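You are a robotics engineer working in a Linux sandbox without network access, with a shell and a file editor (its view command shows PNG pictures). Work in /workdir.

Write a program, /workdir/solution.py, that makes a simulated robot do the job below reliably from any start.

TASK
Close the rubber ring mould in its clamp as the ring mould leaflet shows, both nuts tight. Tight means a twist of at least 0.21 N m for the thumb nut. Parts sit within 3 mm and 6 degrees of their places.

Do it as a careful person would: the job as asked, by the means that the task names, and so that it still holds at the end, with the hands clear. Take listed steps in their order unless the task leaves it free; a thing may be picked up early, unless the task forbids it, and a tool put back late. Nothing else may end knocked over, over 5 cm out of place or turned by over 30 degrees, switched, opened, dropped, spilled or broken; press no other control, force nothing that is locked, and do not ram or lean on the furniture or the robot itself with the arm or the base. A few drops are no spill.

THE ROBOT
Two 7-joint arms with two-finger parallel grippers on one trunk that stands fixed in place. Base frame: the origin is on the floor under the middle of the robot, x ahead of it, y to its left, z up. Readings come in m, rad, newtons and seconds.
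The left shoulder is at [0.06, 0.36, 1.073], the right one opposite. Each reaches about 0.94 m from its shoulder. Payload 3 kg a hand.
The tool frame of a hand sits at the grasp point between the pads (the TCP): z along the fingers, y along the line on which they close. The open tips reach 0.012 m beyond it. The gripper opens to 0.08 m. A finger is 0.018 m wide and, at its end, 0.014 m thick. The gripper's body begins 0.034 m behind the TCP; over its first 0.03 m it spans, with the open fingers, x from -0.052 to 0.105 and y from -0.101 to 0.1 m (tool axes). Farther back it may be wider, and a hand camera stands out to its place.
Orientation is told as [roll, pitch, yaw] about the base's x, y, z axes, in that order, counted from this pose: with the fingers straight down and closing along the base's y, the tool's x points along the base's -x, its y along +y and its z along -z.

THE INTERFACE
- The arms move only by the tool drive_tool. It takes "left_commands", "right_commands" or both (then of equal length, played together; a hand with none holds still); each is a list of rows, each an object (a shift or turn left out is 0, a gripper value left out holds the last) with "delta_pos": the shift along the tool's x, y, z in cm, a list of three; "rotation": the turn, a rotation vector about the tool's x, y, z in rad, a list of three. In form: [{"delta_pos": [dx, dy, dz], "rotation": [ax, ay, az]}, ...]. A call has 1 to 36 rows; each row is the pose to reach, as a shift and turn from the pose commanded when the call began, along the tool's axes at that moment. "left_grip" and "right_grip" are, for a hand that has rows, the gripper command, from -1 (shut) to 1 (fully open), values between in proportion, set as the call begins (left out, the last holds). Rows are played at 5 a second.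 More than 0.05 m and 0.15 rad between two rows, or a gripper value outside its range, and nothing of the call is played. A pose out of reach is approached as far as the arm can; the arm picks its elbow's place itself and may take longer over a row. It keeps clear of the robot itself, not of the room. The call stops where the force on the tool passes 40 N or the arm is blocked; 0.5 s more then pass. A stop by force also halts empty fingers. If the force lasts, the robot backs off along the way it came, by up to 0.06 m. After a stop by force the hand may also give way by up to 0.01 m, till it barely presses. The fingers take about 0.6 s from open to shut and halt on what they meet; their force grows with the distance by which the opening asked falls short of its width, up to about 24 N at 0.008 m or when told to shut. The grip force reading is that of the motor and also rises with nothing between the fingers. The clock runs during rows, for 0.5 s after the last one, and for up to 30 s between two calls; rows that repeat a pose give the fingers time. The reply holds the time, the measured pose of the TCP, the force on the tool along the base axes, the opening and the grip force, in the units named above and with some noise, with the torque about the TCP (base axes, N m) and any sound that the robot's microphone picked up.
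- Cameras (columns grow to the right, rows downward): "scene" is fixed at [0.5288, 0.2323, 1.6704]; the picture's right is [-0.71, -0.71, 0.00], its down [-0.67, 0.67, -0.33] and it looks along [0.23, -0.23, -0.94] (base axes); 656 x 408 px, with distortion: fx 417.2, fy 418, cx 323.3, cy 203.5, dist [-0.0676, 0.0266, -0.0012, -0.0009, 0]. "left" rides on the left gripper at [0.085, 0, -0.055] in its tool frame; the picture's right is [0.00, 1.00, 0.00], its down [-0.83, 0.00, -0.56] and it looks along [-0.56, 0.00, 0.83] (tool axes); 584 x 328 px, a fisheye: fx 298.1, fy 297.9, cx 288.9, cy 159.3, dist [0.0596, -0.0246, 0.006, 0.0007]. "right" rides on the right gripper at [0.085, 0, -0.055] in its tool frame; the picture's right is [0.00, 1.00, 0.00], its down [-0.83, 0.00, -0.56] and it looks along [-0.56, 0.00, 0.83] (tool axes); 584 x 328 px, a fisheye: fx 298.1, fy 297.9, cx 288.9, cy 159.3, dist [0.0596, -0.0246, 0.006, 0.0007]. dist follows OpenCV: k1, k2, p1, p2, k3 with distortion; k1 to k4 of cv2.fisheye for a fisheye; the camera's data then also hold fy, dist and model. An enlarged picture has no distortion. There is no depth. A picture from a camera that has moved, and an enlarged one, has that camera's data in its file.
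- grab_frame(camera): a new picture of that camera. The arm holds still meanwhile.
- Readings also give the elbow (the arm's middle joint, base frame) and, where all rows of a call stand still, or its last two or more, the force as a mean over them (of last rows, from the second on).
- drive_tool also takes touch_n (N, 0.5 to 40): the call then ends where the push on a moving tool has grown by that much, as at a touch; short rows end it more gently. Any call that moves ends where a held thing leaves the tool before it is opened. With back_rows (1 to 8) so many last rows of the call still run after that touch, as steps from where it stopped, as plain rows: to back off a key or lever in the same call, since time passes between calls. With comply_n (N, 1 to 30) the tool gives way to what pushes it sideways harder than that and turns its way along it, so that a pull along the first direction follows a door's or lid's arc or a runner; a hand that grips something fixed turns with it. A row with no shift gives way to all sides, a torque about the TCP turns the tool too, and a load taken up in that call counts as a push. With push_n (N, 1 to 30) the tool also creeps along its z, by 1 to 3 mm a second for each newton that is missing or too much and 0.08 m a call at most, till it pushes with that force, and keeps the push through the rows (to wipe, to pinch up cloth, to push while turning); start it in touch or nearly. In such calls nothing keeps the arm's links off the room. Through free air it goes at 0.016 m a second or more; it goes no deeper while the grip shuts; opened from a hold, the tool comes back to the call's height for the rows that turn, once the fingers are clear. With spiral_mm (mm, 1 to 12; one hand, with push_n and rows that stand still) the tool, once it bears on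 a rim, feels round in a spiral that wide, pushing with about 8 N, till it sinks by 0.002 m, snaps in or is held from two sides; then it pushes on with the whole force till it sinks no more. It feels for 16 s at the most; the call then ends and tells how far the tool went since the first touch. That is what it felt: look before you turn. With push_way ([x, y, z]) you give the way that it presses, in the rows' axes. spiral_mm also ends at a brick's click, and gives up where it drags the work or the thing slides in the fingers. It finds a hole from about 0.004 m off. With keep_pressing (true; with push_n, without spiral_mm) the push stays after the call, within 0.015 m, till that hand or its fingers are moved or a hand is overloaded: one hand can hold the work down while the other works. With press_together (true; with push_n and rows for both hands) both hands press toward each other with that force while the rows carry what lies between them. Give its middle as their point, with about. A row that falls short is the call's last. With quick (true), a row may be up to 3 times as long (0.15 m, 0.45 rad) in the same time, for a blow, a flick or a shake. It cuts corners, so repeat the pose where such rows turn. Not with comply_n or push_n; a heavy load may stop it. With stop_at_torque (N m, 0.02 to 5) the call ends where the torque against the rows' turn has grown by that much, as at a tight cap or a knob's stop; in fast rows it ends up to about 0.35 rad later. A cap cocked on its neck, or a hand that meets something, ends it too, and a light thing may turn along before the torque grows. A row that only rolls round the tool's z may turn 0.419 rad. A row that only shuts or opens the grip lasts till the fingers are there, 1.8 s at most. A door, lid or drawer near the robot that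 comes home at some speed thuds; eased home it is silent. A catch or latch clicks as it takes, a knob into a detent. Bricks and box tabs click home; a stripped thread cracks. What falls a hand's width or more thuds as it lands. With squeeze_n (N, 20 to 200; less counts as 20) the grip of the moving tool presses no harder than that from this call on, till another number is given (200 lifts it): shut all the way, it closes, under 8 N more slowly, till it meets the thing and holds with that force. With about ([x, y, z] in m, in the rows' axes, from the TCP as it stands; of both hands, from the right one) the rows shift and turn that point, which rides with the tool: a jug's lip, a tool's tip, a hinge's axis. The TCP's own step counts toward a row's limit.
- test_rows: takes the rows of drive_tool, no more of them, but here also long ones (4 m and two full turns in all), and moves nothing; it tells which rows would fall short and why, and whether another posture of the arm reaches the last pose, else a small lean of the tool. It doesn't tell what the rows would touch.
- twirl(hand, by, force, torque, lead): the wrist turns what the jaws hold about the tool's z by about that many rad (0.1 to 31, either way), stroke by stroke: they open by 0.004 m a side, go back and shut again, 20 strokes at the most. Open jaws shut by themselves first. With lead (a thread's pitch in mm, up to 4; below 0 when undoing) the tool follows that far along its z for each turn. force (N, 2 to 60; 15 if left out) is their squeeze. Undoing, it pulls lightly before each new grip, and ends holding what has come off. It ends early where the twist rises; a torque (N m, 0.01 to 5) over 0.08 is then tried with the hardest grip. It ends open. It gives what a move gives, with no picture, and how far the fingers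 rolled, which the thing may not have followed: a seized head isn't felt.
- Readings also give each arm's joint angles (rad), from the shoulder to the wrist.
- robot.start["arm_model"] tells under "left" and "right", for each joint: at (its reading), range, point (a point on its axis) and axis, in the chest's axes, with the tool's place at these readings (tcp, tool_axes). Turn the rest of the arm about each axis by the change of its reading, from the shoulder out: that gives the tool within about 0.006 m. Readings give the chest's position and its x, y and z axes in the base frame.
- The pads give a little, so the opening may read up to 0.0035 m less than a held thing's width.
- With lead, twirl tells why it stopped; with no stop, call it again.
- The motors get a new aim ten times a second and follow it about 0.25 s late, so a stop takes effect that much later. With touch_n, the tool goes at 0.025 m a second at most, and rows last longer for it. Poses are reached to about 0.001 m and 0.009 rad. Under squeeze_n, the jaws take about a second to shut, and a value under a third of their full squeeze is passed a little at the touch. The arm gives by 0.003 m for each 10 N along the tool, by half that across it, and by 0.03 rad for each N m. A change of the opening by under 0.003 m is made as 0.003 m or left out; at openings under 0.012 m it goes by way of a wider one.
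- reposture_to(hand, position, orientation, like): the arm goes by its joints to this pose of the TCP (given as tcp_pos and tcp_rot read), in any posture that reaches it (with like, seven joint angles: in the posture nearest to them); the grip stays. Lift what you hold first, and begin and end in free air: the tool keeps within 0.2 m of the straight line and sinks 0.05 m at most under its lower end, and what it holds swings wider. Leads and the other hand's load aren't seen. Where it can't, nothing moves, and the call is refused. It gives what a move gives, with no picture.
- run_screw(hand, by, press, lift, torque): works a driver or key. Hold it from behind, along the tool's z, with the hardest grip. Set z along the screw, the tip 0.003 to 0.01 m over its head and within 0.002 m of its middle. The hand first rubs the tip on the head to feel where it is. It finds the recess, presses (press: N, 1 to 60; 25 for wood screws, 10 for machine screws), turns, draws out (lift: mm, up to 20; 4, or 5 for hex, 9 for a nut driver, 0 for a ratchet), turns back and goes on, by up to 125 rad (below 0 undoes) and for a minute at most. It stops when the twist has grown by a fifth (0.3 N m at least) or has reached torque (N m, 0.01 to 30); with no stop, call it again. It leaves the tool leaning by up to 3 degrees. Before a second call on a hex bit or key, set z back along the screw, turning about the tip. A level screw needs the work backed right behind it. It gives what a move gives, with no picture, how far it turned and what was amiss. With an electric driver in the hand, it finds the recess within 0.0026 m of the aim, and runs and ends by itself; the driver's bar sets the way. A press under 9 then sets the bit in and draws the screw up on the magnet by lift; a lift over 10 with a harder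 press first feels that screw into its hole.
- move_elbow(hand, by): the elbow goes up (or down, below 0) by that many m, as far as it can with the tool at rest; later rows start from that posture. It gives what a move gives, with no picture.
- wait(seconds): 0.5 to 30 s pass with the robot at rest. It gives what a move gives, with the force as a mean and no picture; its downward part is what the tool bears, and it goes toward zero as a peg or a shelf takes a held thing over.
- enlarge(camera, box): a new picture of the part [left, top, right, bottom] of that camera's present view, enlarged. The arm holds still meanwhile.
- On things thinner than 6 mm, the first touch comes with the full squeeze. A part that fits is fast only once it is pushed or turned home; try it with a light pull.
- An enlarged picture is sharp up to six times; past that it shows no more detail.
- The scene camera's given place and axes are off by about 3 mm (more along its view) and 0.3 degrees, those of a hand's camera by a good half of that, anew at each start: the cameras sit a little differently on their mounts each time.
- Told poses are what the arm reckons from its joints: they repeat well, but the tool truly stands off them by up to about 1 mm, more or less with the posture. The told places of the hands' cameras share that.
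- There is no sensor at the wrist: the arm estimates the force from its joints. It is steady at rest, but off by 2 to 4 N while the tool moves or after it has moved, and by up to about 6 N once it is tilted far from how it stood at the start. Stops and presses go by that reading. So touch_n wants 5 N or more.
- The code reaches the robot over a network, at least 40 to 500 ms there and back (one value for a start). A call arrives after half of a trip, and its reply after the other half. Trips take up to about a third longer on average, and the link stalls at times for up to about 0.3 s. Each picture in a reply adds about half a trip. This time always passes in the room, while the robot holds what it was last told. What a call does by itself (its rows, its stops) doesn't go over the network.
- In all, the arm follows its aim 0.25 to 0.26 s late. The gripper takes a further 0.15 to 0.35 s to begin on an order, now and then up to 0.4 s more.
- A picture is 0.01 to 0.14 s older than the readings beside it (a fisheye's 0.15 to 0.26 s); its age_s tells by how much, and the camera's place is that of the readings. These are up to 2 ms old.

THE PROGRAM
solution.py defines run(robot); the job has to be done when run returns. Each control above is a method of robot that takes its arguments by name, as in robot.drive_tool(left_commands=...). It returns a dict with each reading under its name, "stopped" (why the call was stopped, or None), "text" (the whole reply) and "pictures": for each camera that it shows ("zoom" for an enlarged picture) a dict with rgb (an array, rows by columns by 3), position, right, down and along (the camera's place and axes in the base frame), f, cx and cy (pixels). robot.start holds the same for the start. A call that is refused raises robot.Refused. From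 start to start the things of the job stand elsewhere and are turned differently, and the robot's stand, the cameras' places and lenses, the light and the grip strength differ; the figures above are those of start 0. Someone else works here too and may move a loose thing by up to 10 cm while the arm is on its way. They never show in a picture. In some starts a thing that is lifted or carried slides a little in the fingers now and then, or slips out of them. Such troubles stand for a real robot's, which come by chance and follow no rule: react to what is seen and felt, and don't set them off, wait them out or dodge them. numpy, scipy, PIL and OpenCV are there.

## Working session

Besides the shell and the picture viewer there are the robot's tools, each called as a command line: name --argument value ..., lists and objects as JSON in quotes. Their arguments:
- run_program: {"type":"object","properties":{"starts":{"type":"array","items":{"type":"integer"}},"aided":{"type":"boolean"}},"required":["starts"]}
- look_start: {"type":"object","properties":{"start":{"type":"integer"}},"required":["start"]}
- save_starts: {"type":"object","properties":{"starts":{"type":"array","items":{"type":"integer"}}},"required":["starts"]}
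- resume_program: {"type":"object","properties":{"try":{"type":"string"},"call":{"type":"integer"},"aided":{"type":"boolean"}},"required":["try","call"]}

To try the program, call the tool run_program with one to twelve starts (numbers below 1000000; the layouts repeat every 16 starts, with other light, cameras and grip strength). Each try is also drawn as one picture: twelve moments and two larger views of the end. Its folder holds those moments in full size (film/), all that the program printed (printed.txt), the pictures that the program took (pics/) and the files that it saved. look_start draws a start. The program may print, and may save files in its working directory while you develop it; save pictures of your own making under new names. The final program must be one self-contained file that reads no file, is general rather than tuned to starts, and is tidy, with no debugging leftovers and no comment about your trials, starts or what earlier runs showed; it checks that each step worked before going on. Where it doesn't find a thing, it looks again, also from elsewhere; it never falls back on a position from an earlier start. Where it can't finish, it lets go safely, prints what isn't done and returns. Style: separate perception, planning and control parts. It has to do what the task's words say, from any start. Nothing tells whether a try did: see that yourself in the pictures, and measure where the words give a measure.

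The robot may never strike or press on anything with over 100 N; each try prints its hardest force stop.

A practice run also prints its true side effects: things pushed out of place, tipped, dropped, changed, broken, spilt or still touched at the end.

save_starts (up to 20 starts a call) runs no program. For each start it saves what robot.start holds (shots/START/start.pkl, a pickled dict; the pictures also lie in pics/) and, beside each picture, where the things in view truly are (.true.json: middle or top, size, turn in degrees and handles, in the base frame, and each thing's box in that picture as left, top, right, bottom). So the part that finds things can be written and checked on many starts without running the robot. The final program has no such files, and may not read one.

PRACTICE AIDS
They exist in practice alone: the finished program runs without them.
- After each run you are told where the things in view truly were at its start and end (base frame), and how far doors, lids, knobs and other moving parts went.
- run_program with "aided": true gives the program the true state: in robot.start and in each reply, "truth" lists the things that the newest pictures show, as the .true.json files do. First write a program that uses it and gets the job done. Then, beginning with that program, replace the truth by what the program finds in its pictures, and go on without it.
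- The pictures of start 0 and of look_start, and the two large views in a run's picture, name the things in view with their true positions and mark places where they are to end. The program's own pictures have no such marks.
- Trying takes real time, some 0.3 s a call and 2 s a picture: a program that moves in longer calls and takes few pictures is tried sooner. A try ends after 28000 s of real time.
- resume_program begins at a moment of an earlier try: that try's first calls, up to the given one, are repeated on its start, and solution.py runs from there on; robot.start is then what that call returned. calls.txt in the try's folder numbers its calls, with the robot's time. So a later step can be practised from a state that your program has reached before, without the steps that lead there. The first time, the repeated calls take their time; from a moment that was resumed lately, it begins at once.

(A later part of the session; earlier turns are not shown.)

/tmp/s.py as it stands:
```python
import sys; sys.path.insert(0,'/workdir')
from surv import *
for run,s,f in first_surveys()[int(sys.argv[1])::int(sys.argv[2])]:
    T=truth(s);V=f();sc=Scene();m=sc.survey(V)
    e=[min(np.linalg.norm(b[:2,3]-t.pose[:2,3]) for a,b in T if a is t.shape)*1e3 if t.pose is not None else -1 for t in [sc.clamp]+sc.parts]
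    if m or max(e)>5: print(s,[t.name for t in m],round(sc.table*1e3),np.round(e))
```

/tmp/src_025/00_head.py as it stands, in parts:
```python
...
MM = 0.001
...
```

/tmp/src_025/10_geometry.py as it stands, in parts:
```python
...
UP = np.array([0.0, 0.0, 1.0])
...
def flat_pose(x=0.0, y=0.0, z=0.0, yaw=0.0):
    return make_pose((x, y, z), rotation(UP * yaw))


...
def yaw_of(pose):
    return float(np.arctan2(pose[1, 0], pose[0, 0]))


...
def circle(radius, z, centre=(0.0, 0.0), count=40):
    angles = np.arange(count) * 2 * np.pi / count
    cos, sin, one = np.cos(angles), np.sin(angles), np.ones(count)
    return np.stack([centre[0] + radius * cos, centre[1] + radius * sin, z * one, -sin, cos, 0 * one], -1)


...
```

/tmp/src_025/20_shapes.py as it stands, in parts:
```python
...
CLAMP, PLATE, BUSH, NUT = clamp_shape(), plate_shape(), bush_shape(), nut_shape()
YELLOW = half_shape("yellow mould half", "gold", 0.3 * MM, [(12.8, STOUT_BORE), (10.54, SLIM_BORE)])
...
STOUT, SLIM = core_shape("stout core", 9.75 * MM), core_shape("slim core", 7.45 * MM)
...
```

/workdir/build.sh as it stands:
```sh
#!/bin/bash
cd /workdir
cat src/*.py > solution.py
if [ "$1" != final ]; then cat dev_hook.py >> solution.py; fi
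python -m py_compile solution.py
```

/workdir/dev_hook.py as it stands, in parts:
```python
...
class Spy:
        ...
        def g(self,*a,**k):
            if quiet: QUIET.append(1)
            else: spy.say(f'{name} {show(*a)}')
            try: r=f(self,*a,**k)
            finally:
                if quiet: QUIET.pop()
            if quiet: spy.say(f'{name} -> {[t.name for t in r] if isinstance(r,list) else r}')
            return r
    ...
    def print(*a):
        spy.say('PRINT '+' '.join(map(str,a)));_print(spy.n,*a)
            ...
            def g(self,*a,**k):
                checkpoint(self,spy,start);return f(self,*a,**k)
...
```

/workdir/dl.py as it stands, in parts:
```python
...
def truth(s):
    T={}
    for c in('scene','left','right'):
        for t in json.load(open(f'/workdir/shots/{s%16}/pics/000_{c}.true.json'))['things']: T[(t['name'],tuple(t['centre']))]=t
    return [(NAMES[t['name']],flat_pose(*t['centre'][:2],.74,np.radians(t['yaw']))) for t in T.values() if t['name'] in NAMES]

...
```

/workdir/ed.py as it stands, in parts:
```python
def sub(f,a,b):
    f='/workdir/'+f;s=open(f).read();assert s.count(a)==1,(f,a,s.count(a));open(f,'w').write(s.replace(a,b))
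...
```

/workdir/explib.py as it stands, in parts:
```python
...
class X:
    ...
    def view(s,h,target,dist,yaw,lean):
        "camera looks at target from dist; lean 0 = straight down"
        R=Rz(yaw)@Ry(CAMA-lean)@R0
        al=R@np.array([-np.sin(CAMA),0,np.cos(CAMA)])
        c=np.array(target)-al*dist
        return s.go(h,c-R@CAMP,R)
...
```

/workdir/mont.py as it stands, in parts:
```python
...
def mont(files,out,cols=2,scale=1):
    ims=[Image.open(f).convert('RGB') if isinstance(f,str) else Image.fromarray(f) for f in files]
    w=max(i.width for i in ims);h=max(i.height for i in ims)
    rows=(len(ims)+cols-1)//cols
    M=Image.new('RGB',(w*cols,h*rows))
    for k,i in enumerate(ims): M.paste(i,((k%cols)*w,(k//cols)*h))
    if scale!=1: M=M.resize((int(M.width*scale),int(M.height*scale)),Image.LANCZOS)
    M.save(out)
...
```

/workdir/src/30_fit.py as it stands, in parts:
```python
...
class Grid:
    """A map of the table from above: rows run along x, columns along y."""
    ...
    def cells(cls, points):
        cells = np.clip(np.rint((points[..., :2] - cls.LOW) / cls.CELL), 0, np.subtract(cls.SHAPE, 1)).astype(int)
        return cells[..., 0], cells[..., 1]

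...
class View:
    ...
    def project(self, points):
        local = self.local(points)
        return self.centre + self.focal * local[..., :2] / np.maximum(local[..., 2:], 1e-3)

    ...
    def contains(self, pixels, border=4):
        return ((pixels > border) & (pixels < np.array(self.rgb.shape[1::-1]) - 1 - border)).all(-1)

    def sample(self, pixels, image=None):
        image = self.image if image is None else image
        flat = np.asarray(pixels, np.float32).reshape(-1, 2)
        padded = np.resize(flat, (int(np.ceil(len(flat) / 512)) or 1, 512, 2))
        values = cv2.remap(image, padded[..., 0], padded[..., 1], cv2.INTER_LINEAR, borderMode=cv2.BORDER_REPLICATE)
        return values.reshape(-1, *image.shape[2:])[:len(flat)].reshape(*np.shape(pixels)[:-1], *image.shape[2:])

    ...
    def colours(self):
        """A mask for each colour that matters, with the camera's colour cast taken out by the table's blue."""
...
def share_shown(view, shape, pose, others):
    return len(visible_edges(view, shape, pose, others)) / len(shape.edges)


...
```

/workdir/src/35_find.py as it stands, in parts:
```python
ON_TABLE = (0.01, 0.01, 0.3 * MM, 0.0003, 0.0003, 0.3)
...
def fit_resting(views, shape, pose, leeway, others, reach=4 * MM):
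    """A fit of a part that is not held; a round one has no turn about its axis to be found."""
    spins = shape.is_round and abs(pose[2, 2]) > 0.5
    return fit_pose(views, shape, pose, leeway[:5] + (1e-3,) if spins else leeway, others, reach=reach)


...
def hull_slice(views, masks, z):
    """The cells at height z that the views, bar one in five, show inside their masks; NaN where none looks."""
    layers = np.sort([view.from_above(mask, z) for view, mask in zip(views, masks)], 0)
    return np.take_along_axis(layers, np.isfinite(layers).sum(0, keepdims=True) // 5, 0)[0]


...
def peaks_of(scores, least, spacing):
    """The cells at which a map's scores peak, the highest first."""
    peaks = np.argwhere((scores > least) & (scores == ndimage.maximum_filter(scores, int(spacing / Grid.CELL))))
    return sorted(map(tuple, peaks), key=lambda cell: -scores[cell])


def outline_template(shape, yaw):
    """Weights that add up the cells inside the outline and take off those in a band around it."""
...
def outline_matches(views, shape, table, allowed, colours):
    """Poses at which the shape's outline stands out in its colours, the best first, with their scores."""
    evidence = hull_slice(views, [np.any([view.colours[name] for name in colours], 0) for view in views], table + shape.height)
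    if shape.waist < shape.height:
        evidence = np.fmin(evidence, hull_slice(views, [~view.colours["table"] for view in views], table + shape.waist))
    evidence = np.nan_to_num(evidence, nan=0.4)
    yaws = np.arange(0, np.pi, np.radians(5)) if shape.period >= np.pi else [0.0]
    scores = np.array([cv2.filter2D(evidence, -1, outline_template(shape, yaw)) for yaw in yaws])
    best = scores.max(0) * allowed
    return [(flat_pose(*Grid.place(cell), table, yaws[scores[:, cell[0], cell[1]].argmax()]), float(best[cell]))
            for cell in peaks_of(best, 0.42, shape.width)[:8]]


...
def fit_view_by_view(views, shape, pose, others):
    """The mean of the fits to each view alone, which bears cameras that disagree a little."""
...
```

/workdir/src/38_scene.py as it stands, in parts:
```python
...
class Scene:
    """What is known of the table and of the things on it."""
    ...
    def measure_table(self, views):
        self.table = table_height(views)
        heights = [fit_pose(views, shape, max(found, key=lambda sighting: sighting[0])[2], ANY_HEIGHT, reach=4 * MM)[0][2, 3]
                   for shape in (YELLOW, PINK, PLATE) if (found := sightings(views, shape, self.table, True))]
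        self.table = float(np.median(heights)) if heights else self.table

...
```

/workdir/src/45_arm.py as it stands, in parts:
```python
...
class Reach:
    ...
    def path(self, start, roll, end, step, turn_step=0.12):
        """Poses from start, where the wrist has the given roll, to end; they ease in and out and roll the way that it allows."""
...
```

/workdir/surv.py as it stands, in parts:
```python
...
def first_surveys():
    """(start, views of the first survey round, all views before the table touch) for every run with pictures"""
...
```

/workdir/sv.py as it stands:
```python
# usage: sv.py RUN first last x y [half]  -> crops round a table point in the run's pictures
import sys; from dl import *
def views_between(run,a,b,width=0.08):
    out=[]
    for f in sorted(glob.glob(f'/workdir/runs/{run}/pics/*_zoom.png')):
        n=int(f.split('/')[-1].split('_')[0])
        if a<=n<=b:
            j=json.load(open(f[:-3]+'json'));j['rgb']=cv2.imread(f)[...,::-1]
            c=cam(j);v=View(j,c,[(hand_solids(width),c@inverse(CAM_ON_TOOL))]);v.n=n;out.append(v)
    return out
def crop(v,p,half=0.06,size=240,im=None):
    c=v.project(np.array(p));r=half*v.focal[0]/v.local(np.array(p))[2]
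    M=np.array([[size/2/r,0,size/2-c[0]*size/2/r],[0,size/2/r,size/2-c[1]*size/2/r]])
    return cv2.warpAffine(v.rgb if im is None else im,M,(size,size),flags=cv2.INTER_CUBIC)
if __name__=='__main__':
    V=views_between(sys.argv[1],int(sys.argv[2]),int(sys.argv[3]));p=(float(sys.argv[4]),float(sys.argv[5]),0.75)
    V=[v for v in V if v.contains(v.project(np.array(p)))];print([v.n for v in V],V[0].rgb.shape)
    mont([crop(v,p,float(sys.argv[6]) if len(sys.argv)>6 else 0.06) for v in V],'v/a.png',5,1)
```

```bash
cd /workdir; cat src/45_arm.py src/50_hand.py src/10_geometry.py
```

```text
# ======================================================================================
# Planning
# ======================================================================================

class Reach:
    """What one arm can reach, and the paths of its tool."""

    STRETCH_MARGIN = 0.009
    ROLL_MARGIN = 0.25

    def __init__(self, model, chest):
        points = np.array(model["point"]) + chest
        axes = np.array(model["axis"])
        start = make_pose(np.array(model["tcp"]) + chest, np.array(model["tool_axes"]).T)
        wrist = transform(inverse(start), points[5])
        self.shoulder = points[0]
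        self.stretch = np.linalg.norm(points[3] - points[0]) + np.linalg.norm(points[5] - points[3])
        self.wrist_back, self.wrist_aside = -wrist[2], np.hypot(*wrist[:2])
        self.roll_sense = -np.sign(axes[6] @ start[:3, 2])
        self.roll_zero = heading_of(wrist) - self.roll_sense * model["at"][6]
        self.roll_range = np.sort(self.roll_of_joint(np.array(model["range"][6])))

    def roll_of_joint(self, angle):
        return self.roll_zero + self.roll_sense * angle

    def _forearm(self, pose):
        """Roughly the forearm's direction, with the elbow up."""
        return unit(unit(pose[:3, 3] - self.wrist_back * pose[:3, 2] - self.shoulder) - 0.25 * UP)

    def _outward(self, pose):
        """The direction from the wrist to the tool's axis."""
        forearm, along = self._forearm(pose), pose[:3, 2]
        return unit(forearm - (forearm @ along) * along)

    def bend(self, pose):
        """The angle by which the tool points more steeply down than the forearm."""
        forearm, along = self._forearm(pose), pose[:3, 2]
        return np.arccos(forearm @ along) * np.sign(forearm[2] - along[2] + 0.2)

    def slack(self, pose):
        """How much farther the arm could still stretch at this pose."""
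        wrist = pose[:3, 3] - self.wrist_back * pose[:3, 2] - self.wrist_aside * self._outward(pose)
        return self.stretch - self.STRETCH_MARGIN - np.linalg.norm(wrist - self.shoulder)

    def roll(self, pose):
        """The last joint's turn at this pose, counted anticlockwise from above."""
        outward = self._outward(pose) @ pose[:3, :3]
        middle = self.roll_range.mean()
        return middle + wrapped(heading_of(-outward) - middle)

    def roll_slack(self, pose):
        roll = self.roll(pose)
        return min(roll - self.roll_range[0], self.roll_range[1] - roll) - self.ROLL_MARGIN

    def allows(self, pose):
        return self.slack(pose) > 0 and self.roll_slack(pose) > 0

    def _swing_and_twist(self, pose, roll):
        swing = swing_between(-UP, pose[:3, 2])
        twist = yaw_of(rotation(-swing) @ pose[:3, :3] @ FINGERS_DOWN)
        expected = heading_of(pose[:3, 3] - self.shoulder) + roll
        return np.append(swing, expected + wrapped(twist - expected))

    def path(self, start, roll, end, step, turn_step=0.12):
        """Poses from start, where the wrist has the given roll, to end; they ease in and out and roll the way that it allows."""
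        travel = end[:3, 3] - start[:3, 3]
        slight = is_near(start, raised(end, -travel[2]), 0.03, 0.15)
        first, last = self._swing_and_twist(start, roll), self._swing_and_twist(end, roll if slight else self.roll(end))
        length = max(np.linalg.norm(travel) / step, np.linalg.norm(last - first) / turn_step)
        count = int(np.ceil(length)) + (2 if length > 2 else 0) or 1
        pace = np.minimum(1, np.minimum(np.arange(count) + 1, count - np.arange(count)) / 3) if length > 2 else np.ones(count)
        pace = pace if pace.sum() >= length else np.insert(pace, count // 2, 1.0)
        poses = []
        for share in np.cumsum(pace) / pace.sum():
            turn = first + share * (last - first)
            poses.append(make_pose(start[:3, 3] + share * travel, rotation(turn[:3]) @ tool_axes(turn[3])))
        return poses


# ======================================================================================
# Control
# ======================================================================================

class Lost(Trouble):
    """Something is not where it was thought to be."""


class Outdated(Trouble):
    """A plan no longer suits what is seen."""


class FellShort(Trouble):
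    """An arm could not take a pose."""


def camera_pose(picture):
    axes = Rotation.from_matrix(np.array([picture["right"], picture["down"], picture["along"]]).T).as_matrix()
    return make_pose(picture["position"], axes)


def grip_command(opening):
    return 2 * opening / FULL_OPENING - 1


class Hand:
    """One arm with its gripper and its camera."""

    ROWS_PER_CALL, REST_ROWS = 34, 2
    TOUCH = 7.0

    def __init__(self, robot, side):
        self.robot, self.side, self.reading = robot, side, robot.start
        self.reach = Reach(robot.start["arm_model"][side], np.array(robot.start["chest position"]))
        self.lens = robot.start["pictures"][side]
        self.camera_on_tool = inverse(self.pose) @ camera_pose(self.lens)
        self.viewpoints = Viewpoints(self.reach, self.camera_on_tool)
        self.mount_error = np.eye(4)
        self.load, self.load_pose = None, None

    def read(self, name):
        return np.array(self.reading[f"{self.side}_{name}"])

    @property
    def pose(self):
        return make_pose(self.read("tcp_pos"), Rotation.from_euler("xyz", self.read("tcp_rot")).as_matrix() @ FINGERS_DOWN)

    @property
    def opening(self):
        return float(self.read("gripper_width"))

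    @property
    def roll(self):
        return self.reach.roll_of_joint(self.read("joint angles")[6])

    @property
    def blockers(self):
        """The hand's solids and its load's, with their poses in the tool's frame."""
        return [(hand_solids(self.opening), np.eye(4))] + ([(self.load.solids, self.load_pose)] if self.load else [])

    @property
    def skin(self):
        load = [transform(self.load_pose, solid.skin(8 * MM)) for solid in self.load.solids] if self.load else []
        return np.concatenate([hand_skin(round(self.opening, 3))] + load)

    def holds(self, shape):
        return -4.5 * MM < self.opening - shape.width < 2.5 * MM

    def path_to(self, goal, step):
        return self.reach.path(self.pose, self.roll, goal, step)

    def play(self, poses, grip=None, **options):
        """One call through the poses, which count from the measured pose; returns why it was stopped, or None."""
        steps = [inverse(self.pose) @ pose for pose in poses]
        rows = [{"delta_pos": (100 * step[:3, 3]).tolist(), "rotation": rotation_vector(step).tolist()} for step in steps]
        if grip is not None:
            options[f"{self.side}_grip"] = grip
        self.reading = self.robot.drive_tool(**{f"{self.side}_commands": rows}, **options)
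        if self.load and not self.holds(self.load):
            self.load = None
            raise Lost("the part slipped out of the fingers")
        return self.reading["stopped"]

    def follow(self, poses, grip=None):
        """Go through the poses in free air and come to rest on the last."""
        for first in range(0, len(poses), self.ROWS_PER_CALL):
            stretch = poses[first:first + self.ROWS_PER_CALL]
            for _ in range(3):
                if self.play(stretch + [stretch[-1]] * self.REST_ROWS, grip):
                    raise Lost(f"the {self.side} hand met something on its way")
                if self.is_at(stretch[-1], 3 * MM):
                    break
                stretch = self.path_to(stretch[-1], 0.03)[:self.ROWS_PER_CALL]
            if not self.is_at(stretch[-1], 5 * MM):
                raise FellShort(f"the {self.side} arm fell short of a pose")

    def is_at(self, pose, tolerance):
        return is_near(self.pose, pose, tolerance, 11 * tolerance)

    def straighten(self, goal, posture):
        """Go by the joints to an upright pose if the arm is not there yet or its elbow has wandered round."""
        if abs(self.read("joint angles")[2]) > 0.25 or not self.is_at(goal, 0.02):
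            with suppress(self.robot.Refused):
                self.reading = self.robot.reposture_to(hand=self.side, position=goal[:3, 3].tolist(), orientation=[0.0, 0.0, 0.0], like=list(posture))

    def travel(self, goal, terrain, opening=None):
        skin = self.skin if opening is None else np.concatenate([self.skin, hand_skin(opening)])
        poses = route(self.reach, terrain, self.pose, self.roll, goal, skin, 0.03 if self.load else 0.042)
        self.follow(poses, None if opening is None else grip_command(opening))

    def rise(self, height):
        """Go straight up by the height, or as far as the arm can."""
        with suppress(FellShort):
            self.follow(self.path_to(raised(self.pose, height), 0.015))

    def feel_down(self, start, depth, force=TOUCH, step=3 * MM):
        """Go to a pose nearby, and down from it by the depth until the force is felt; returns whether it was."""
        for _ in range(3):
            if not self.is_at(start, 1.2 * MM):
                self.follow(self.path_to(start, 0.015))
        count = int(np.clip(np.ceil(depth / step), 1, self.ROWS_PER_CALL))
        return bool(self.play([raised(start, -depth * (row + 1) / count) for row in range(count)], touch_n=force))

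    def press(self, force, wiggle=False, **options):
        """Press straight down where the tool stands, if asked working it a little to and fro."""
        steps = np.diag([1 * MM, 1 * MM, 0, 0, 0, 0.025])[[5, 0, 1]] if wiggle else []
        poses = [nudged(self.pose, sign * step) for step in steps for sign in (1, 1, -1, -1)]
        self.play(poses + [self.pose] * 5, push_n=force, push_way=(-UP @ self.pose[:3, :3]).tolist(), **options)

    def open_to(self, opening):
        """Open the fingers; a round load is first left to steady itself between them."""
        load, self.load = self.load, None
        if load and load.is_round:
            self.play([self.pose] * 12, grip_command(load.width + 2.2 * MM))
        self.play([self.pose], grip_command(opening))

    def grip(self, shape, load_pose):
        self.play([self.pose], -1.0)
        if not self.holds(shape):
            raise Lost(f"the fingers did not close on the {shape.name}")
        self.load, self.load_pose = shape.squeezed_to(self.opening), load_pose

    def twirl(self, angle, torque):
        """Turn a nut clockwise by the angle; returns whether the twist rose to the torque first."""
        while angle > 0.15:
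            self.reading = self.robot.twirl(hand=self.side, by=min(angle, 31.0), torque=torque, lead=THREAD_PITCH / MM)
            reason = self.reading["stopped"]
            if reason and "twist" in reason:
                return True
            if reason or self.reading["fingers rolled"] < 0.1:
                raise Trouble(f"a nut could not be turned ({reason})")
            angle -= self.reading["fingers rolled"]
        return False

    def look(self, points=None):
        """An undistorted picture that takes in the points, or as much as the lens does."""
        size = np.array(self.lens["rgb"].shape[1::-1])
        middle, half = size / 2, size[1] / 2
        if points is not None:
            local = transform(inverse(self.pose @ self.camera_on_tool), points)
            off_axis = np.arctan2(np.linalg.norm(local[:, :2], axis=1), local[:, 2])
            pixels = (self.lens["cx"], self.lens["cy"]) + self.lens["f"] * off_axis[:, None] * unit(local[:, :2])
            low, high = np.clip(pixels.min(0), 0, size), np.clip(pixels.max(0), 0, size)
            middle, half = (low + high) / 2, np.clip((high - low).max() / 2 + 14, size[0] / 12, half)
        corner = np.rint(np.clip(middle - half, 0, size - 2 * int(half))).astype(int)
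        box = [*corner.tolist(), *(corner + 2 * int(half)).tolist()]
        picture = self.robot.enlarge(camera=self.side, box=box)["pictures"]["zoom"]
        return View(picture, camera_pose(picture) @ self.mount_error, [(solids, self.pose @ pose) for solids, pose in self.blockers])

    def refit_load(self, view, others):
        """Measure how the load sits in the fingers, unless it is hidden; returns False if it is not there."""
        bare = copy.copy(view)
        bare.blockers = view.blockers[:1]
        if share_shown(bare, self.load, self.pose @ self.load_pose, others) < 0.12:
            return True
        pose, support = fit_held(bare, self.load, self.pose @ self.load_pose, self.pose[:3, :3], others)
        if support > FAIR_SUPPORT:
            self.load_pose = inverse(self.pose) @ pose
        return support > FAIR_SUPPORT


# ======================================================================================
# Geometry
# ======================================================================================

UP = np.array([0.0, 0.0, 1.0])
FINGERS_DOWN = np.diag([-1.0, 1.0, -1.0])
ALL_YAWS = np.radians(np.arange(0, 360, 15))


def rotation(vector):
    return Rotation.from_rotvec(vector).as_matrix()


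def rotation_vector(matrix):
    return Rotation.from_matrix(matrix[:3, :3]).as_rotvec()


def make_pose(position=(0, 0, 0), axes=np.eye(3)):
    pose = np.eye(4)
    pose[:3, :3] = axes
    pose[:3, 3] = position
    return pose


def flat_pose(x=0.0, y=0.0, z=0.0, yaw=0.0):
    return make_pose((x, y, z), rotation(UP * yaw))


def tool_axes(yaw, tilt=0.0):
    """Fingers down, turned by yaw, then tipped away from the camera's side by tilt."""
    return rotation(UP * yaw) @ rotation([0, -tilt, 0]) @ FINGERS_DOWN


def inverse(pose):
    return make_pose(-pose[:3, :3].T @ pose[:3, 3], pose[:3, :3].T)


def transform(pose, points):
    return np.asarray(points) @ pose[:3, :3].T + pose[:3, 3]


def shifted(pose, shift):
    return make_pose(pose[:3, 3] + shift, pose[:3, :3])


def raised(pose, height):
    return shifted(pose, UP * height)


def nudged(pose, step):
    """The pose shifted by step[:3] and turned about its own origin by step[3:]."""
    return make_pose(pose[:3, 3] + step[:3], rotation(step[3:]) @ pose[:3, :3])


def yaw_of(pose):
    return float(np.arctan2(pose[1, 0], pose[0, 0]))


def lean_of(pose):
    return float(np.arccos(np.clip(pose[2, 2], -1, 1)))


def is_upright(pose):
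    return lean_of(pose) < 0.5


def heading_of(direction):
    return float(np.arctan2(direction[1], direction[0]))


def wrapped(angle, period=2 * np.pi):
    return (angle + period / 2) % period - period / 2


def unit(vectors):
    return vectors / np.maximum(np.linalg.norm(vectors, axis=-1, keepdims=True), 1e-12)


def swing_between(start, end):
    """The rotation vector of the shortest turn that takes one direction to another."""
    axis = np.cross(start, end)
    return unit(axis) * np.arctan2(np.linalg.norm(axis), start @ end)


def pose_difference(target, pose):
    return np.concatenate([target[:3, 3] - pose[:3, 3], rotation_vector(target[:3, :3] @ pose[:3, :3].T)])


def is_near(pose, other, distance, angle):
    return np.abs(pose[:3, 3] - other[:3, 3]).max() < distance and np.abs(pose_difference(pose, other)[3:]).max() < angle


def slab_span(start, step, low, high):
    """The stretch of start + t * step that lies between low and high."""
    step = np.where(np.abs(step) < 1e-12, 1e-12, step)
    first, second = (low - start) / step, (high - start) / step
    return np.minimum(first, second), np.maximum(first, second)


@dataclass
class Box:
    low: tuple
    high: tuple

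    def distance(self, points):
        beyond = np.maximum(self.low - points, points - self.high)
        return np.linalg.norm(np.maximum(beyond, 0), axis=-1) + np.minimum(beyond.max(-1), 0)

    def hides(self, eye, points, margin):
        enter, leave = slab_span(eye, points - eye, np.subtract(self.low, margin), np.add(self.high, margin))
        return np.maximum(enter.max(-1), 0) < np.minimum(leave.min(-1), 1)

    def grown(self, margin):
        return Box(np.subtract(self.low, margin), np.add(self.high, margin))

    def skin(self, spacing):
        ticks = [np.linspace(a, b, int(np.ceil((b - a) / spacing)) + 1) for a, b in zip(self.low, self.high)]
        points = np.stack(np.meshgrid(*ticks), -1).reshape(-1, 3)
        return points[self.distance(points) > -1e-6]


@dataclass
class Cylinder:
    radius: float
    bottom: float
    top: float
    centre: tuple = (0.0, 0.0)

    def distance(self, points):
        beyond = np.stack([np.linalg.norm(points[..., :2] - self.centre, axis=-1) - self.radius,
                           np.maximum(self.bottom - points[..., 2], points[..., 2] - self.top)], -1)
        return np.linalg.norm(np.maximum(beyond, 0), axis=-1) + np.minimum(beyond.max(-1), 0)

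    def hides(self, eye, points, margin):
        start, step = eye[:2] - self.centre, points - eye
        square = np.maximum((step[:, :2] ** 2).sum(-1), 1e-12)
        nearest = -(step[:, :2] @ start) / square
        inside = nearest ** 2 - (start @ start - (self.radius + margin) ** 2) / square
        half = np.sqrt(np.maximum(inside, 0))
        enter, leave = slab_span(eye[2], step[:, 2], self.bottom - margin, self.top + margin)
        enter, leave = np.maximum(enter, nearest - half), np.minimum(leave, nearest + half)
        return (inside > 0) & (np.maximum(enter, 0) < np.minimum(leave, 1))

    def grown(self, margin):
        return Cylinder(self.radius + margin, self.bottom - margin, self.top + margin, self.centre)

    def skin(self, spacing):
        levels = np.linspace(self.bottom, self.top, int(np.ceil((self.top - self.bottom) / spacing)) + 1)
        return np.concatenate([circle(self.radius, z, self.centre, 12)[:, :3] for z in levels])

    def flanks(self, eye):
        """The two lines along which the side passes out of sight."""
        towards = eye[:2] - self.centre
        spread = np.arccos(min(self.radius / max(np.linalg.norm(towards), 1e-9), 1.0))
        angles = np.arctan2(towards[1], towards[0]) + np.array([-spread, spread])
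        feet = self.centre + self.radius * np.stack([np.cos(angles), np.sin(angles)], -1)
        return np.concatenate([line((*foot, self.bottom), (*foot, self.top), 1 * MM) for foot in feet])


def corners_of(*bodies):
    return np.concatenate([transform(pose, solid.skin(1.0)) for solids, pose in bodies for solid in solids])


def line(start, end, spacing=2 * MM):
    """Samples of a straight edge: each row holds a point and the edge's direction there."""
    start, end = np.array(start), np.array(end)
    count = max(2, int(np.linalg.norm(end - start) / spacing))
    points = start + (np.arange(count)[:, None] + 1) / (count + 1) * (end - start)
    return np.hstack([points, np.tile(unit(end - start), (count, 1))])


def circle(radius, z, centre=(0.0, 0.0), count=40):
    angles = np.arange(count) * 2 * np.pi / count
    cos, sin, one = np.cos(angles), np.sin(angles), np.ones(count)
    return np.stack([centre[0] + radius * cos, centre[1] + radius * sin, z * one, -sin, cos, 0 * one], -1)


def polygon(corners, z):
    return np.concatenate([line((*a, z), (*b, z)) for a, b in zip(corners, np.roll(corners, -1, 0))])


def rectangle(length, width):
    return np.array([(1, 1), (-1, 1), (-1, -1), (1, -1)]) * (length / 2, width / 2)
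```

```bash
cd /workdir; cat > /tmp/s3.py <<'E'
import sys; sys.path.insert(0,'/workdir')
from surv import *
for run,s,f in first_surveys():
  if s in(59,43,28):
    T=truth(s);V=f();sc=Scene();sc.measure_table(V)
    p=[b for a,b in T if a is SLIM][0]
    shape=SLIM;table=sc.table
    e1=hull_slice(V,[v.colours['gold'] for v in V],table+shape.height)
    e2=hull_slice(V,[~v.colours['table'] for v in V],table+shape.waist)
    c=Grid.cells(p[:3,3])
    t=outline_template(shape,0.)
    def sc_(e): 
        r=cv2.filter2D(np.nan_to_num(e,nan=.4),-1,t); return r[c[0]-3:c[0]+4,c[1]-3:c[1]+4].max()
    print(s,run,round(table,4),p[:3,3],'gold',sc_(e1),'waist',sc_(e2),'both',sc_(np.fmin(e1,e2)))
    print([(np.round(g[:2,3],3).tolist(),round(x,2)) for g,x in outline_matches(V,SLIM,table,True,['gold'])])
    print(fit_view_by_view(V,SLIM,flat_pose(*p[:2,3],table),())[1])
    for v in V:
        q=p[:3,3]+UP*.023
        if v.contains(v.project(q)):
            px=v.sample(v.project(q+circle(3*MM,0,count=8)[:,:3]));print('  top',np.median(px,0),v.sample(v.project(q+circle(3*MM,0,count=8)[:,:3]),v.colours['gold'].astype(np.float32)).mean())
E
python /tmp/s3.py
```

```text
28 009_start28 0.7464 [ 0.62 -0.1   0.74] gold 0.42464247 waist 0.81100786 both 0.4195167
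[([0.574, -0.172], 0.66), ([0.954, 0.024], 0.64), ([0.906, -0.17], 0.61), ([1.1, -0.102], 0.57), ([0.922, 0.02], 0.54), ([1.138, 0.244], 0.53), ([0.934, 0.044], 0.52), ([1.138, 0.118], 0.51)]
0.8524587949117025
  top [158.23 121.88  37.23] 1.0
  top [159.76 124.89  39.72] 1.0
  top [185.1  143.42  46.5 ] 1.0
43 022_start43 0.7442 [0.57 0.06 0.74] gold 0.43353721 waist 0.8424914 both 0.43353721
[([0.616, 0.206], 0.73), ([0.514, -0.032], 0.73), ([1.138, -0.244], 0.54), ([1.138, 0.408], 0.52), ([1.138, -0.17], 0.52), ([1.138, 0.312], 0.52), ([0.656, 0.314], 0.48), ([0.862, -0.332], 0.46)]
0.7265340238809586
  top [142.76 106.05  31.77] 1.0
  top [146.76 109.99  33.89] 1.0
  top [213.21 172.17  65.3 ] 1.0
  top [254.77 254.53 152.79] 1.0
59 025_start59 0.7423 [0.57 0.06 0.74] gold 0.37525845 waist 0.74746275 both 0.37525845
[([0.512, -0.034], 0.74), ([0.612, 0.208], 0.69), ([1.136, -0.246], 0.53), ([1.136, -0.174], 0.52), ([1.146, 0.32], 0.52), ([1.146, 0.416], 0.51), ([0.466, 0.446], 0.5), ([0.414, 0.442], 0.49)]
0.7317541539669037
  top [154.8  114.73  33.72] 1.0
  top [151.04 112.2   33.71] 1.0
  top [165.97 134.23  49.54] 1.0
  top [214.67 212.69 131.8 ] 1.0
```

```bash
cd /workdir; cat > /tmp/s4.py <<'E'
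import sys; sys.path.insert(0,'/workdir')
from surv import *
for run,s,f in first_surveys()[int(sys.argv[1])::2]:
    T=truth(s);V=f();sc=Scene();sc.measure_table(V);table=sc.table
    out=[]
    for shape in(SLIM,STOUT,BUSH,NUT):
      for p in [b for a,b in T if a is shape][:1]:
        c=Grid.cells(p[:3,3]);t=outline_template(shape,0.)
        def sc_(e): 
            r=cv2.filter2D(np.nan_to_num(e,nan=.4),-1,t); return r[c[0]-3:c[0]+4,c[1]-3:c[1]+4].max()
        r=[]
        for dz in(3,0,-3,-6,-9):
            e1=hull_slice(V,[v.colours[shape.colour] for v in V],table+shape.height+dz*MM)
            e2=hull_slice(V,[~v.colours['table'] for v in V],table+shape.waist)
            r.append(int(100*sc_(np.fmin(e1,e2))))
        out.append(r)
    print(s,round(table*1e3-740,1),out,flush=True)
E
time (for i in 0 1; do python /tmp/s4.py $i > /tmp/o$i.txt & done; wait); cat /tmp/o0.txt /tmp/o1.txt
```

```text
16 3.7 [[74, 84, 84, 85, 80], [75, 81, 87, 86, 85], [79, 77, 75, 74, 74], [63, 75, 82, 82, 81]]
18 -2.5 [[26, 45, 63, 73, 76], [80, 84, 83, 80, 77], [45, 61, 72, 79, 78], [69, 76, 80, 83, 83]]
20 -1.0 [[82, 81, 77, 81, 79], [82, 82, 75, 71, 72], [81, 82, 81, 74, 64], [75, 75, 75, 76, 75]]
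22 4.9 [[35, 47, 49, 45, 37], [45, 56, 61, 62, 61], [34, 47, 58, 69, 74], [70, 78, 83, 84, 85]]
24 -1.0 [[37, 57, 72, 76, 77], [85, 85, 84, 84, 84], [71, 78, 80, 78, 73], [73, 79, 80, 81, 81]]
26 1.5 [[62, 74, 77, 74, 67], [65, 75, 79, 87, 87], [68, 78, 80, 76, 75], [82, 83, 83, 84, 83]]
28 6.4 [[24, 41, 64, 74, 81], [81, 85, 86, 84, 83], [38, 55, 71, 76, 72], [63, 74, 81, 84, 84]]
30 5.9 [[34, 56, 71, 80, 78], [47, 65, 78, 85, 85], [81, 81, 81, 84, 85], [66, 76, 80, 80, 79]]
2 4.7 [[31, 49, 68, 82, 83], [65, 75, 80, 78, 74], [45, 63, 79, 85, 81], [66, 74, 79, 80, 80]]
32 -1.3 [[79, 78, 82, 84, 82], [77, 81, 84, 83, 84], [80, 79, 76, 73, 72], [50, 62, 73, 82, 85]]
37 -5.2 [[80, 81, 80, 78, 74], [48, 58, 64, 69, 72], [78, 79, 81, 82, 81], [73, 81, 83, 82, 83]]
41 0.7 [[52, 74, 81, 79, 73], [83, 84, 86, 87, 85], [81, 82, 82, 78, 72], [75, 76, 77, 78, 77]]
44 -2.7 [[54, 71, 80, 77, 70], [84, 87, 87, 85, 84], [65, 75, 76, 72, 61], [73, 76, 76, 76, 75]]
51 -3.3 [[69, 79, 79, 75, 64], [86, 84, 85, 84, 80], [79, 81, 80, 74, 62], [58, 58, 58, 58, 57]]
53 -1.5 [[80, 80, 80, 75, 75], [72, 77, 80, 80, 74], [78, 79, 80, 80, 80], [77, 81, 84, 86, 86]]
55 1.9 [[84, 85, 85, 86, 88], [81, 83, 82, 80, 77], [78, 82, 85, 83, 78], [85, 85, 85, 85, 85]]
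58 -1.5 [[46, 60, 67, 68, 69], [80, 86, 87, 85, 82], [81, 78, 74, 75, 72], [82, 83, 83, 83, 83]]
61 -2.3 [[70, 78, 79, 79, 71], [78, 83, 80, 77, 73], [77, 81, 86, 85, 83], [53, 61, 65, 68, 68]]
63 -1.3 [[78, 79, 78, 76, 76], [51, 70, 84, 85, 80], [76, 81, 76, 71, 70], [64, 73, 76, 76, 76]]
17 1.4 [[51, 65, 72, 74, 74], [84, 83, 81, 79, 76], [61, 72, 71, 69, 70], [77, 77, 77, 77, 77]]
19 -0.4 [[42, 51, 57, 56, 53], [84, 83, 81, 84, 83], [63, 74, 77, 74, 62], [69, 72, 72, 72, 71]]
21 -4.3 [[69, 77, 77, 80, 78], [68, 75, 74, 71, 66], [75, 81, 81, 79, 76], [70, 78, 82, 85, 86]]
23 -2.4 [[80, 85, 85, 82, 86], [81, 81, 82, 79, 76], [74, 80, 81, 84, 83], [83, 82, 82, 82, 82]]
25 -1.1 [[31, 49, 58, 67, 69], [85, 86, 84, 85, 85], [51, 54, 51, 46, 40], [68, 68, 69, 69, 69]]
27 -1.0 [[53, 74, 77, 71, 62], [79, 83, 86, 84, 83], [79, 81, 77, 74, 73], [86, 87, 87, 87, 86]]
29 3.6 [[69, 78, 84, 86, 83], [80, 81, 79, 73, 68], [76, 84, 83, 83, 84], [68, 76, 79, 80, 78]]
31 1.4 [[78, 77, 79, 78, 79], [58, 72, 79, 77, 72], [65, 77, 83, 79, 71], [65, 69, 70, 70, 70]]
7 -0.6 [[80, 80, 81, 84, 83], [72, 75, 77, 77, 76], [83, 82, 82, 83, 77], [80, 80, 81, 81, 81]]
33 4.3 [[60, 75, 83, 82, 78], [80, 85, 85, 84, 84], [76, 83, 82, 79, 72], [85, 85, 85, 85, 85]]
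40 4.7 [[52, 75, 82, 80, 74], [87, 87, 87, 86, 86], [75, 78, 79, 78, 72], [75, 82, 82, 82, 82]]
43 4.2 [[24, 43, 63, 74, 78], [77, 83, 87, 84, 82], [55, 71, 83, 81, 76], [84, 84, 85, 85, 85]]
50 0.0 [[52, 71, 75, 82, 81], [82, 85, 86, 86, 83], [65, 78, 81, 78, 74], [73, 78, 79, 79, 79]]
52 3.9 [[52, 71, 83, 76, 80], [73, 82, 78, 74, 74], [85, 82, 81, 81, 80], [47, 56, 65, 71, 73]]
54 0.2 [[32, 45, 53, 54, 48], [47, 58, 67, 70, 67], [50, 65, 75, 79, 76], [71, 79, 84, 84, 83]]
56 -0.7 [[44, 63, 75, 78, 72], [88, 87, 87, 86, 85], [74, 74, 73, 69, 62], [66, 73, 76, 77, 76]]
59 2.3 [[21, 37, 49, 62, 68], [82, 86, 86, 85, 83], [40, 56, 70, 79, 76], [83, 83, 84, 84, 84]]
62 -2.4 [[56, 63, 63, 56, 45], [72, 77, 74, 68, 62], [83, 84, 85, 85, 84], [57, 58, 59, 59, 58]]
real	1m59.339s
user	3m47.233s
sys	0m4.732s
```

```bash
cd /workdir; cat ed.py; python - <<'E'
from ed import *
sub('src/35_find.py','''    evidence = hull_slice(views, [np.any([view.colours[name] for name in colours], 0) for view in views], table + shape.height)
''','''    shoulder = max(shape.waist, shape.height - 6 * MM)
    evidence = hull_slice(views, [np.any([view.colours[name] for name in colours], 0) for view in views], table + shoulder)
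''')
E
./build.sh; time (for i in 0 1; do python /tmp/s.py $i 2 & done; wait)
```

```text
def sub(f,a,b):
    f='/workdir/'+f;s=open(f).read();assert s.count(a)==1,(f,a,s.count(a));open(f,'w').write(s.replace(a,b))
def between(f,a,b,new):
    f='/workdir/'+f;s=open(f).read();i=s.index(a);j=s.index(b,i) if b else len(s);open(f,'w').write(s[:i]+new+s[j:])
52 [] 744 [6. 4. 5. 6. 2. 3. 3. 3. 4.]
32 [] 739 [1. 1. 2. 1. 2. 1. 4. 5. 5.]
37 ['yellow mould half'] 735 [ 4. -1.  6.  4.  3.  4.  4.  3.  4.]
real	3m43.943s
user	7m0.659s
sys	0m9.035s
```

```bash
cd /workdir; cat > /tmp/s5.py <<'E'
import sys; sys.path.insert(0,'/workdir')
from surv import *
from sv import crop
L=[]
for run,s,f in first_surveys():
  if s in(37,53):
    T=truth(s);V=f();sc=Scene();sc.measure_table(V)
    p=[b for a,b in T if a is YELLOW][0]
    print(s,run,sc.table,p[:3,3],yaw_of(p))
    M=outline_matches(V,YELLOW,sc.table,True,['gold'])
    for g,x in M: print(np.round(g[:2,3],3),round(yaw_of(g),2),round(x,2),[round(fit_view_by_view(V,YELLOW,g@flat_pose(yaw=t),())[1],2) for t in (0,np.pi)])
    print([round(fit_resting([v],YELLOW,p,ON_TABLE,())[1],2) for v in V],[round(share_shown(v,YELLOW,p,()),2) for v in V])
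    for v in V:
        if v.contains(v.project(p[:3,3])): L.append(crop(v,p[:3,3]+UP*.012,.07,260))
mont(L,'v/a.png',4,1)
E
python /tmp/s5.py
```

```text
37 022_start37 0.7352397514390683 [0.68 0.31 0.74] -1.2391837689159741
[0.82 0.23] 1.57 0.67 [0.26, 0.29]
[0.82 0.23] 1.57 0.67 [0.25, 0.23]
[0.82 0.23] 1.57 0.67 [0.26, 0.24]
[0.82 0.24] 1.57 0.67 [0.26, 0.24]
[0.82 0.24] 1.57 0.67 [0.25, 0.25]
[0.82 0.24] 1.57 0.67 [0.28, 0.27]
[0.82 0.24] 1.57 0.67 [0.27, 0.29]
[0.82 0.24] 1.57 0.67 [0.34, 0.33]
[0.0, 0.0, 0.44, 0.8] [0.0, 0.0, 0.62, 0.82]
53 025_start53 0.7385238726684704 [0.68 0.31 0.74] -1.2391837689159741
[0.68 0.31] 1.92 0.68 [0.74, 0.94]
[0.82 0.23] 1.57 0.64 [0.29, 0.3]
[0.82 0.24] 1.57 0.64 [0.33, 0.3]
[0.82 0.24] 1.57 0.64 [0.28, 0.31]
[0.82 0.24] 1.57 0.64 [0.3, 0.3]
[0.82 0.24] 1.57 0.64 [0.32, 0.3]
[0.82 0.24] 1.57 0.64 [0.33, 0.31]
[0.82 0.25] 1.57 0.64 [0.33, 0.32]
[0.0, 0.0, 1.0, 0.85] [0.0, 0.0, 0.6, 0.82]
```

View /workdir/v/a.png

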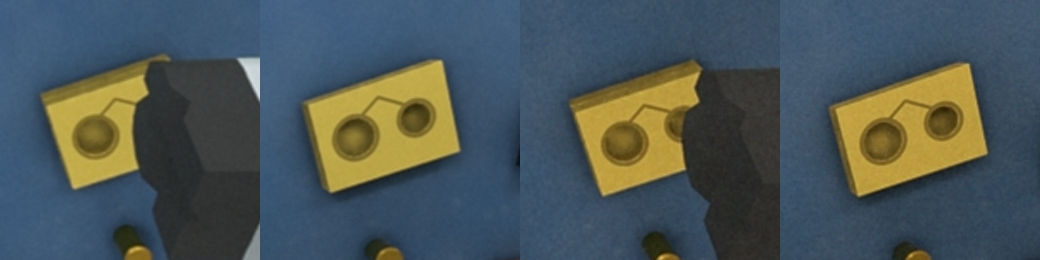

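```bash
cd /workdir; python - <<'E'
from ed import *
sub('src/35_find.py','''    """The cells at which a map's scores peak, the highest first."""
    peaks = np.argwhere((scores > least) & (scores == ndimage.maximum_filter(scores, int(spacing / Grid.CELL))))
    return sorted(map(tuple, peaks), key=lambda cell: -scores[cell])
''','''    """The cells at which a map's scores peak, the highest first and one to a ridge."""
    ridges, count = ndimage.label((scores > least) & (scores > ndimage.maximum_filter(scores, int(spacing / Grid.CELL)) - 1e-4), np.ones((3, 3)))
    return sorted(ndimage.maximum_position(scores, ridges, range(1, count + 1)), key=lambda cell: -scores[cell])
''')
E
./build.sh; python /tmp/s5.py;  time (for i in 0 1; do python /tmp/s.py $i 2 & done; wait)
```

```text
37 022_start37 0.7352397514390683 [0.68 0.31 0.74] -1.2391837689159741
[0.82 0.24] 1.57 0.67 [0.34, 0.33]
[0.68 0.31] 1.92 0.6 [0.71, 0.85]
[0.77 0.4 ] 0.26 0.54 [0.16, 0.17]
[0.78 0.41] 0.26 0.54 [0.18, 0.16]
[0.76 0.4 ] 0.26 0.54 [0.17, 0.16]
[0.0, 0.0, 0.44, 0.8] [0.0, 0.0, 0.62, 0.82]
53 025_start53 0.7385238726684704 [0.68 0.31 0.74] -1.2391837689159741
[0.68 0.31] 1.92 0.68 [0.74, 0.94]
[0.82 0.24] 1.57 0.64 [0.35, 0.31]
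[0.77 0.41] 0.26 0.53 [0.22, 0.19]
[0.78 0.41] 0.26 0.53 [0.18, 0.2]
[0.76 0.4 ] 0.26 0.53 [0.21, 0.2]
[0.77 0.41] 1.83 0.53 [0.22, 0.25]
[0.78 0.41] 0.26 0.53 [0.23, 0.2]
[0.0, 0.0, 1.0, 0.85] [0.0, 0.0, 0.6, 0.82]
52 [] 744 [6. 4. 5. 6. 2. 3. 3. 3. 4.]
32 [] 739 [1. 1. 2. 1. 2. 1. 4. 5. 5.]
37 [] 735 [4. 3. 6. 4. 3. 4. 4. 3. 4.]
real	4m22.331s
user	7m37.855s
sys	0m10.247s
```

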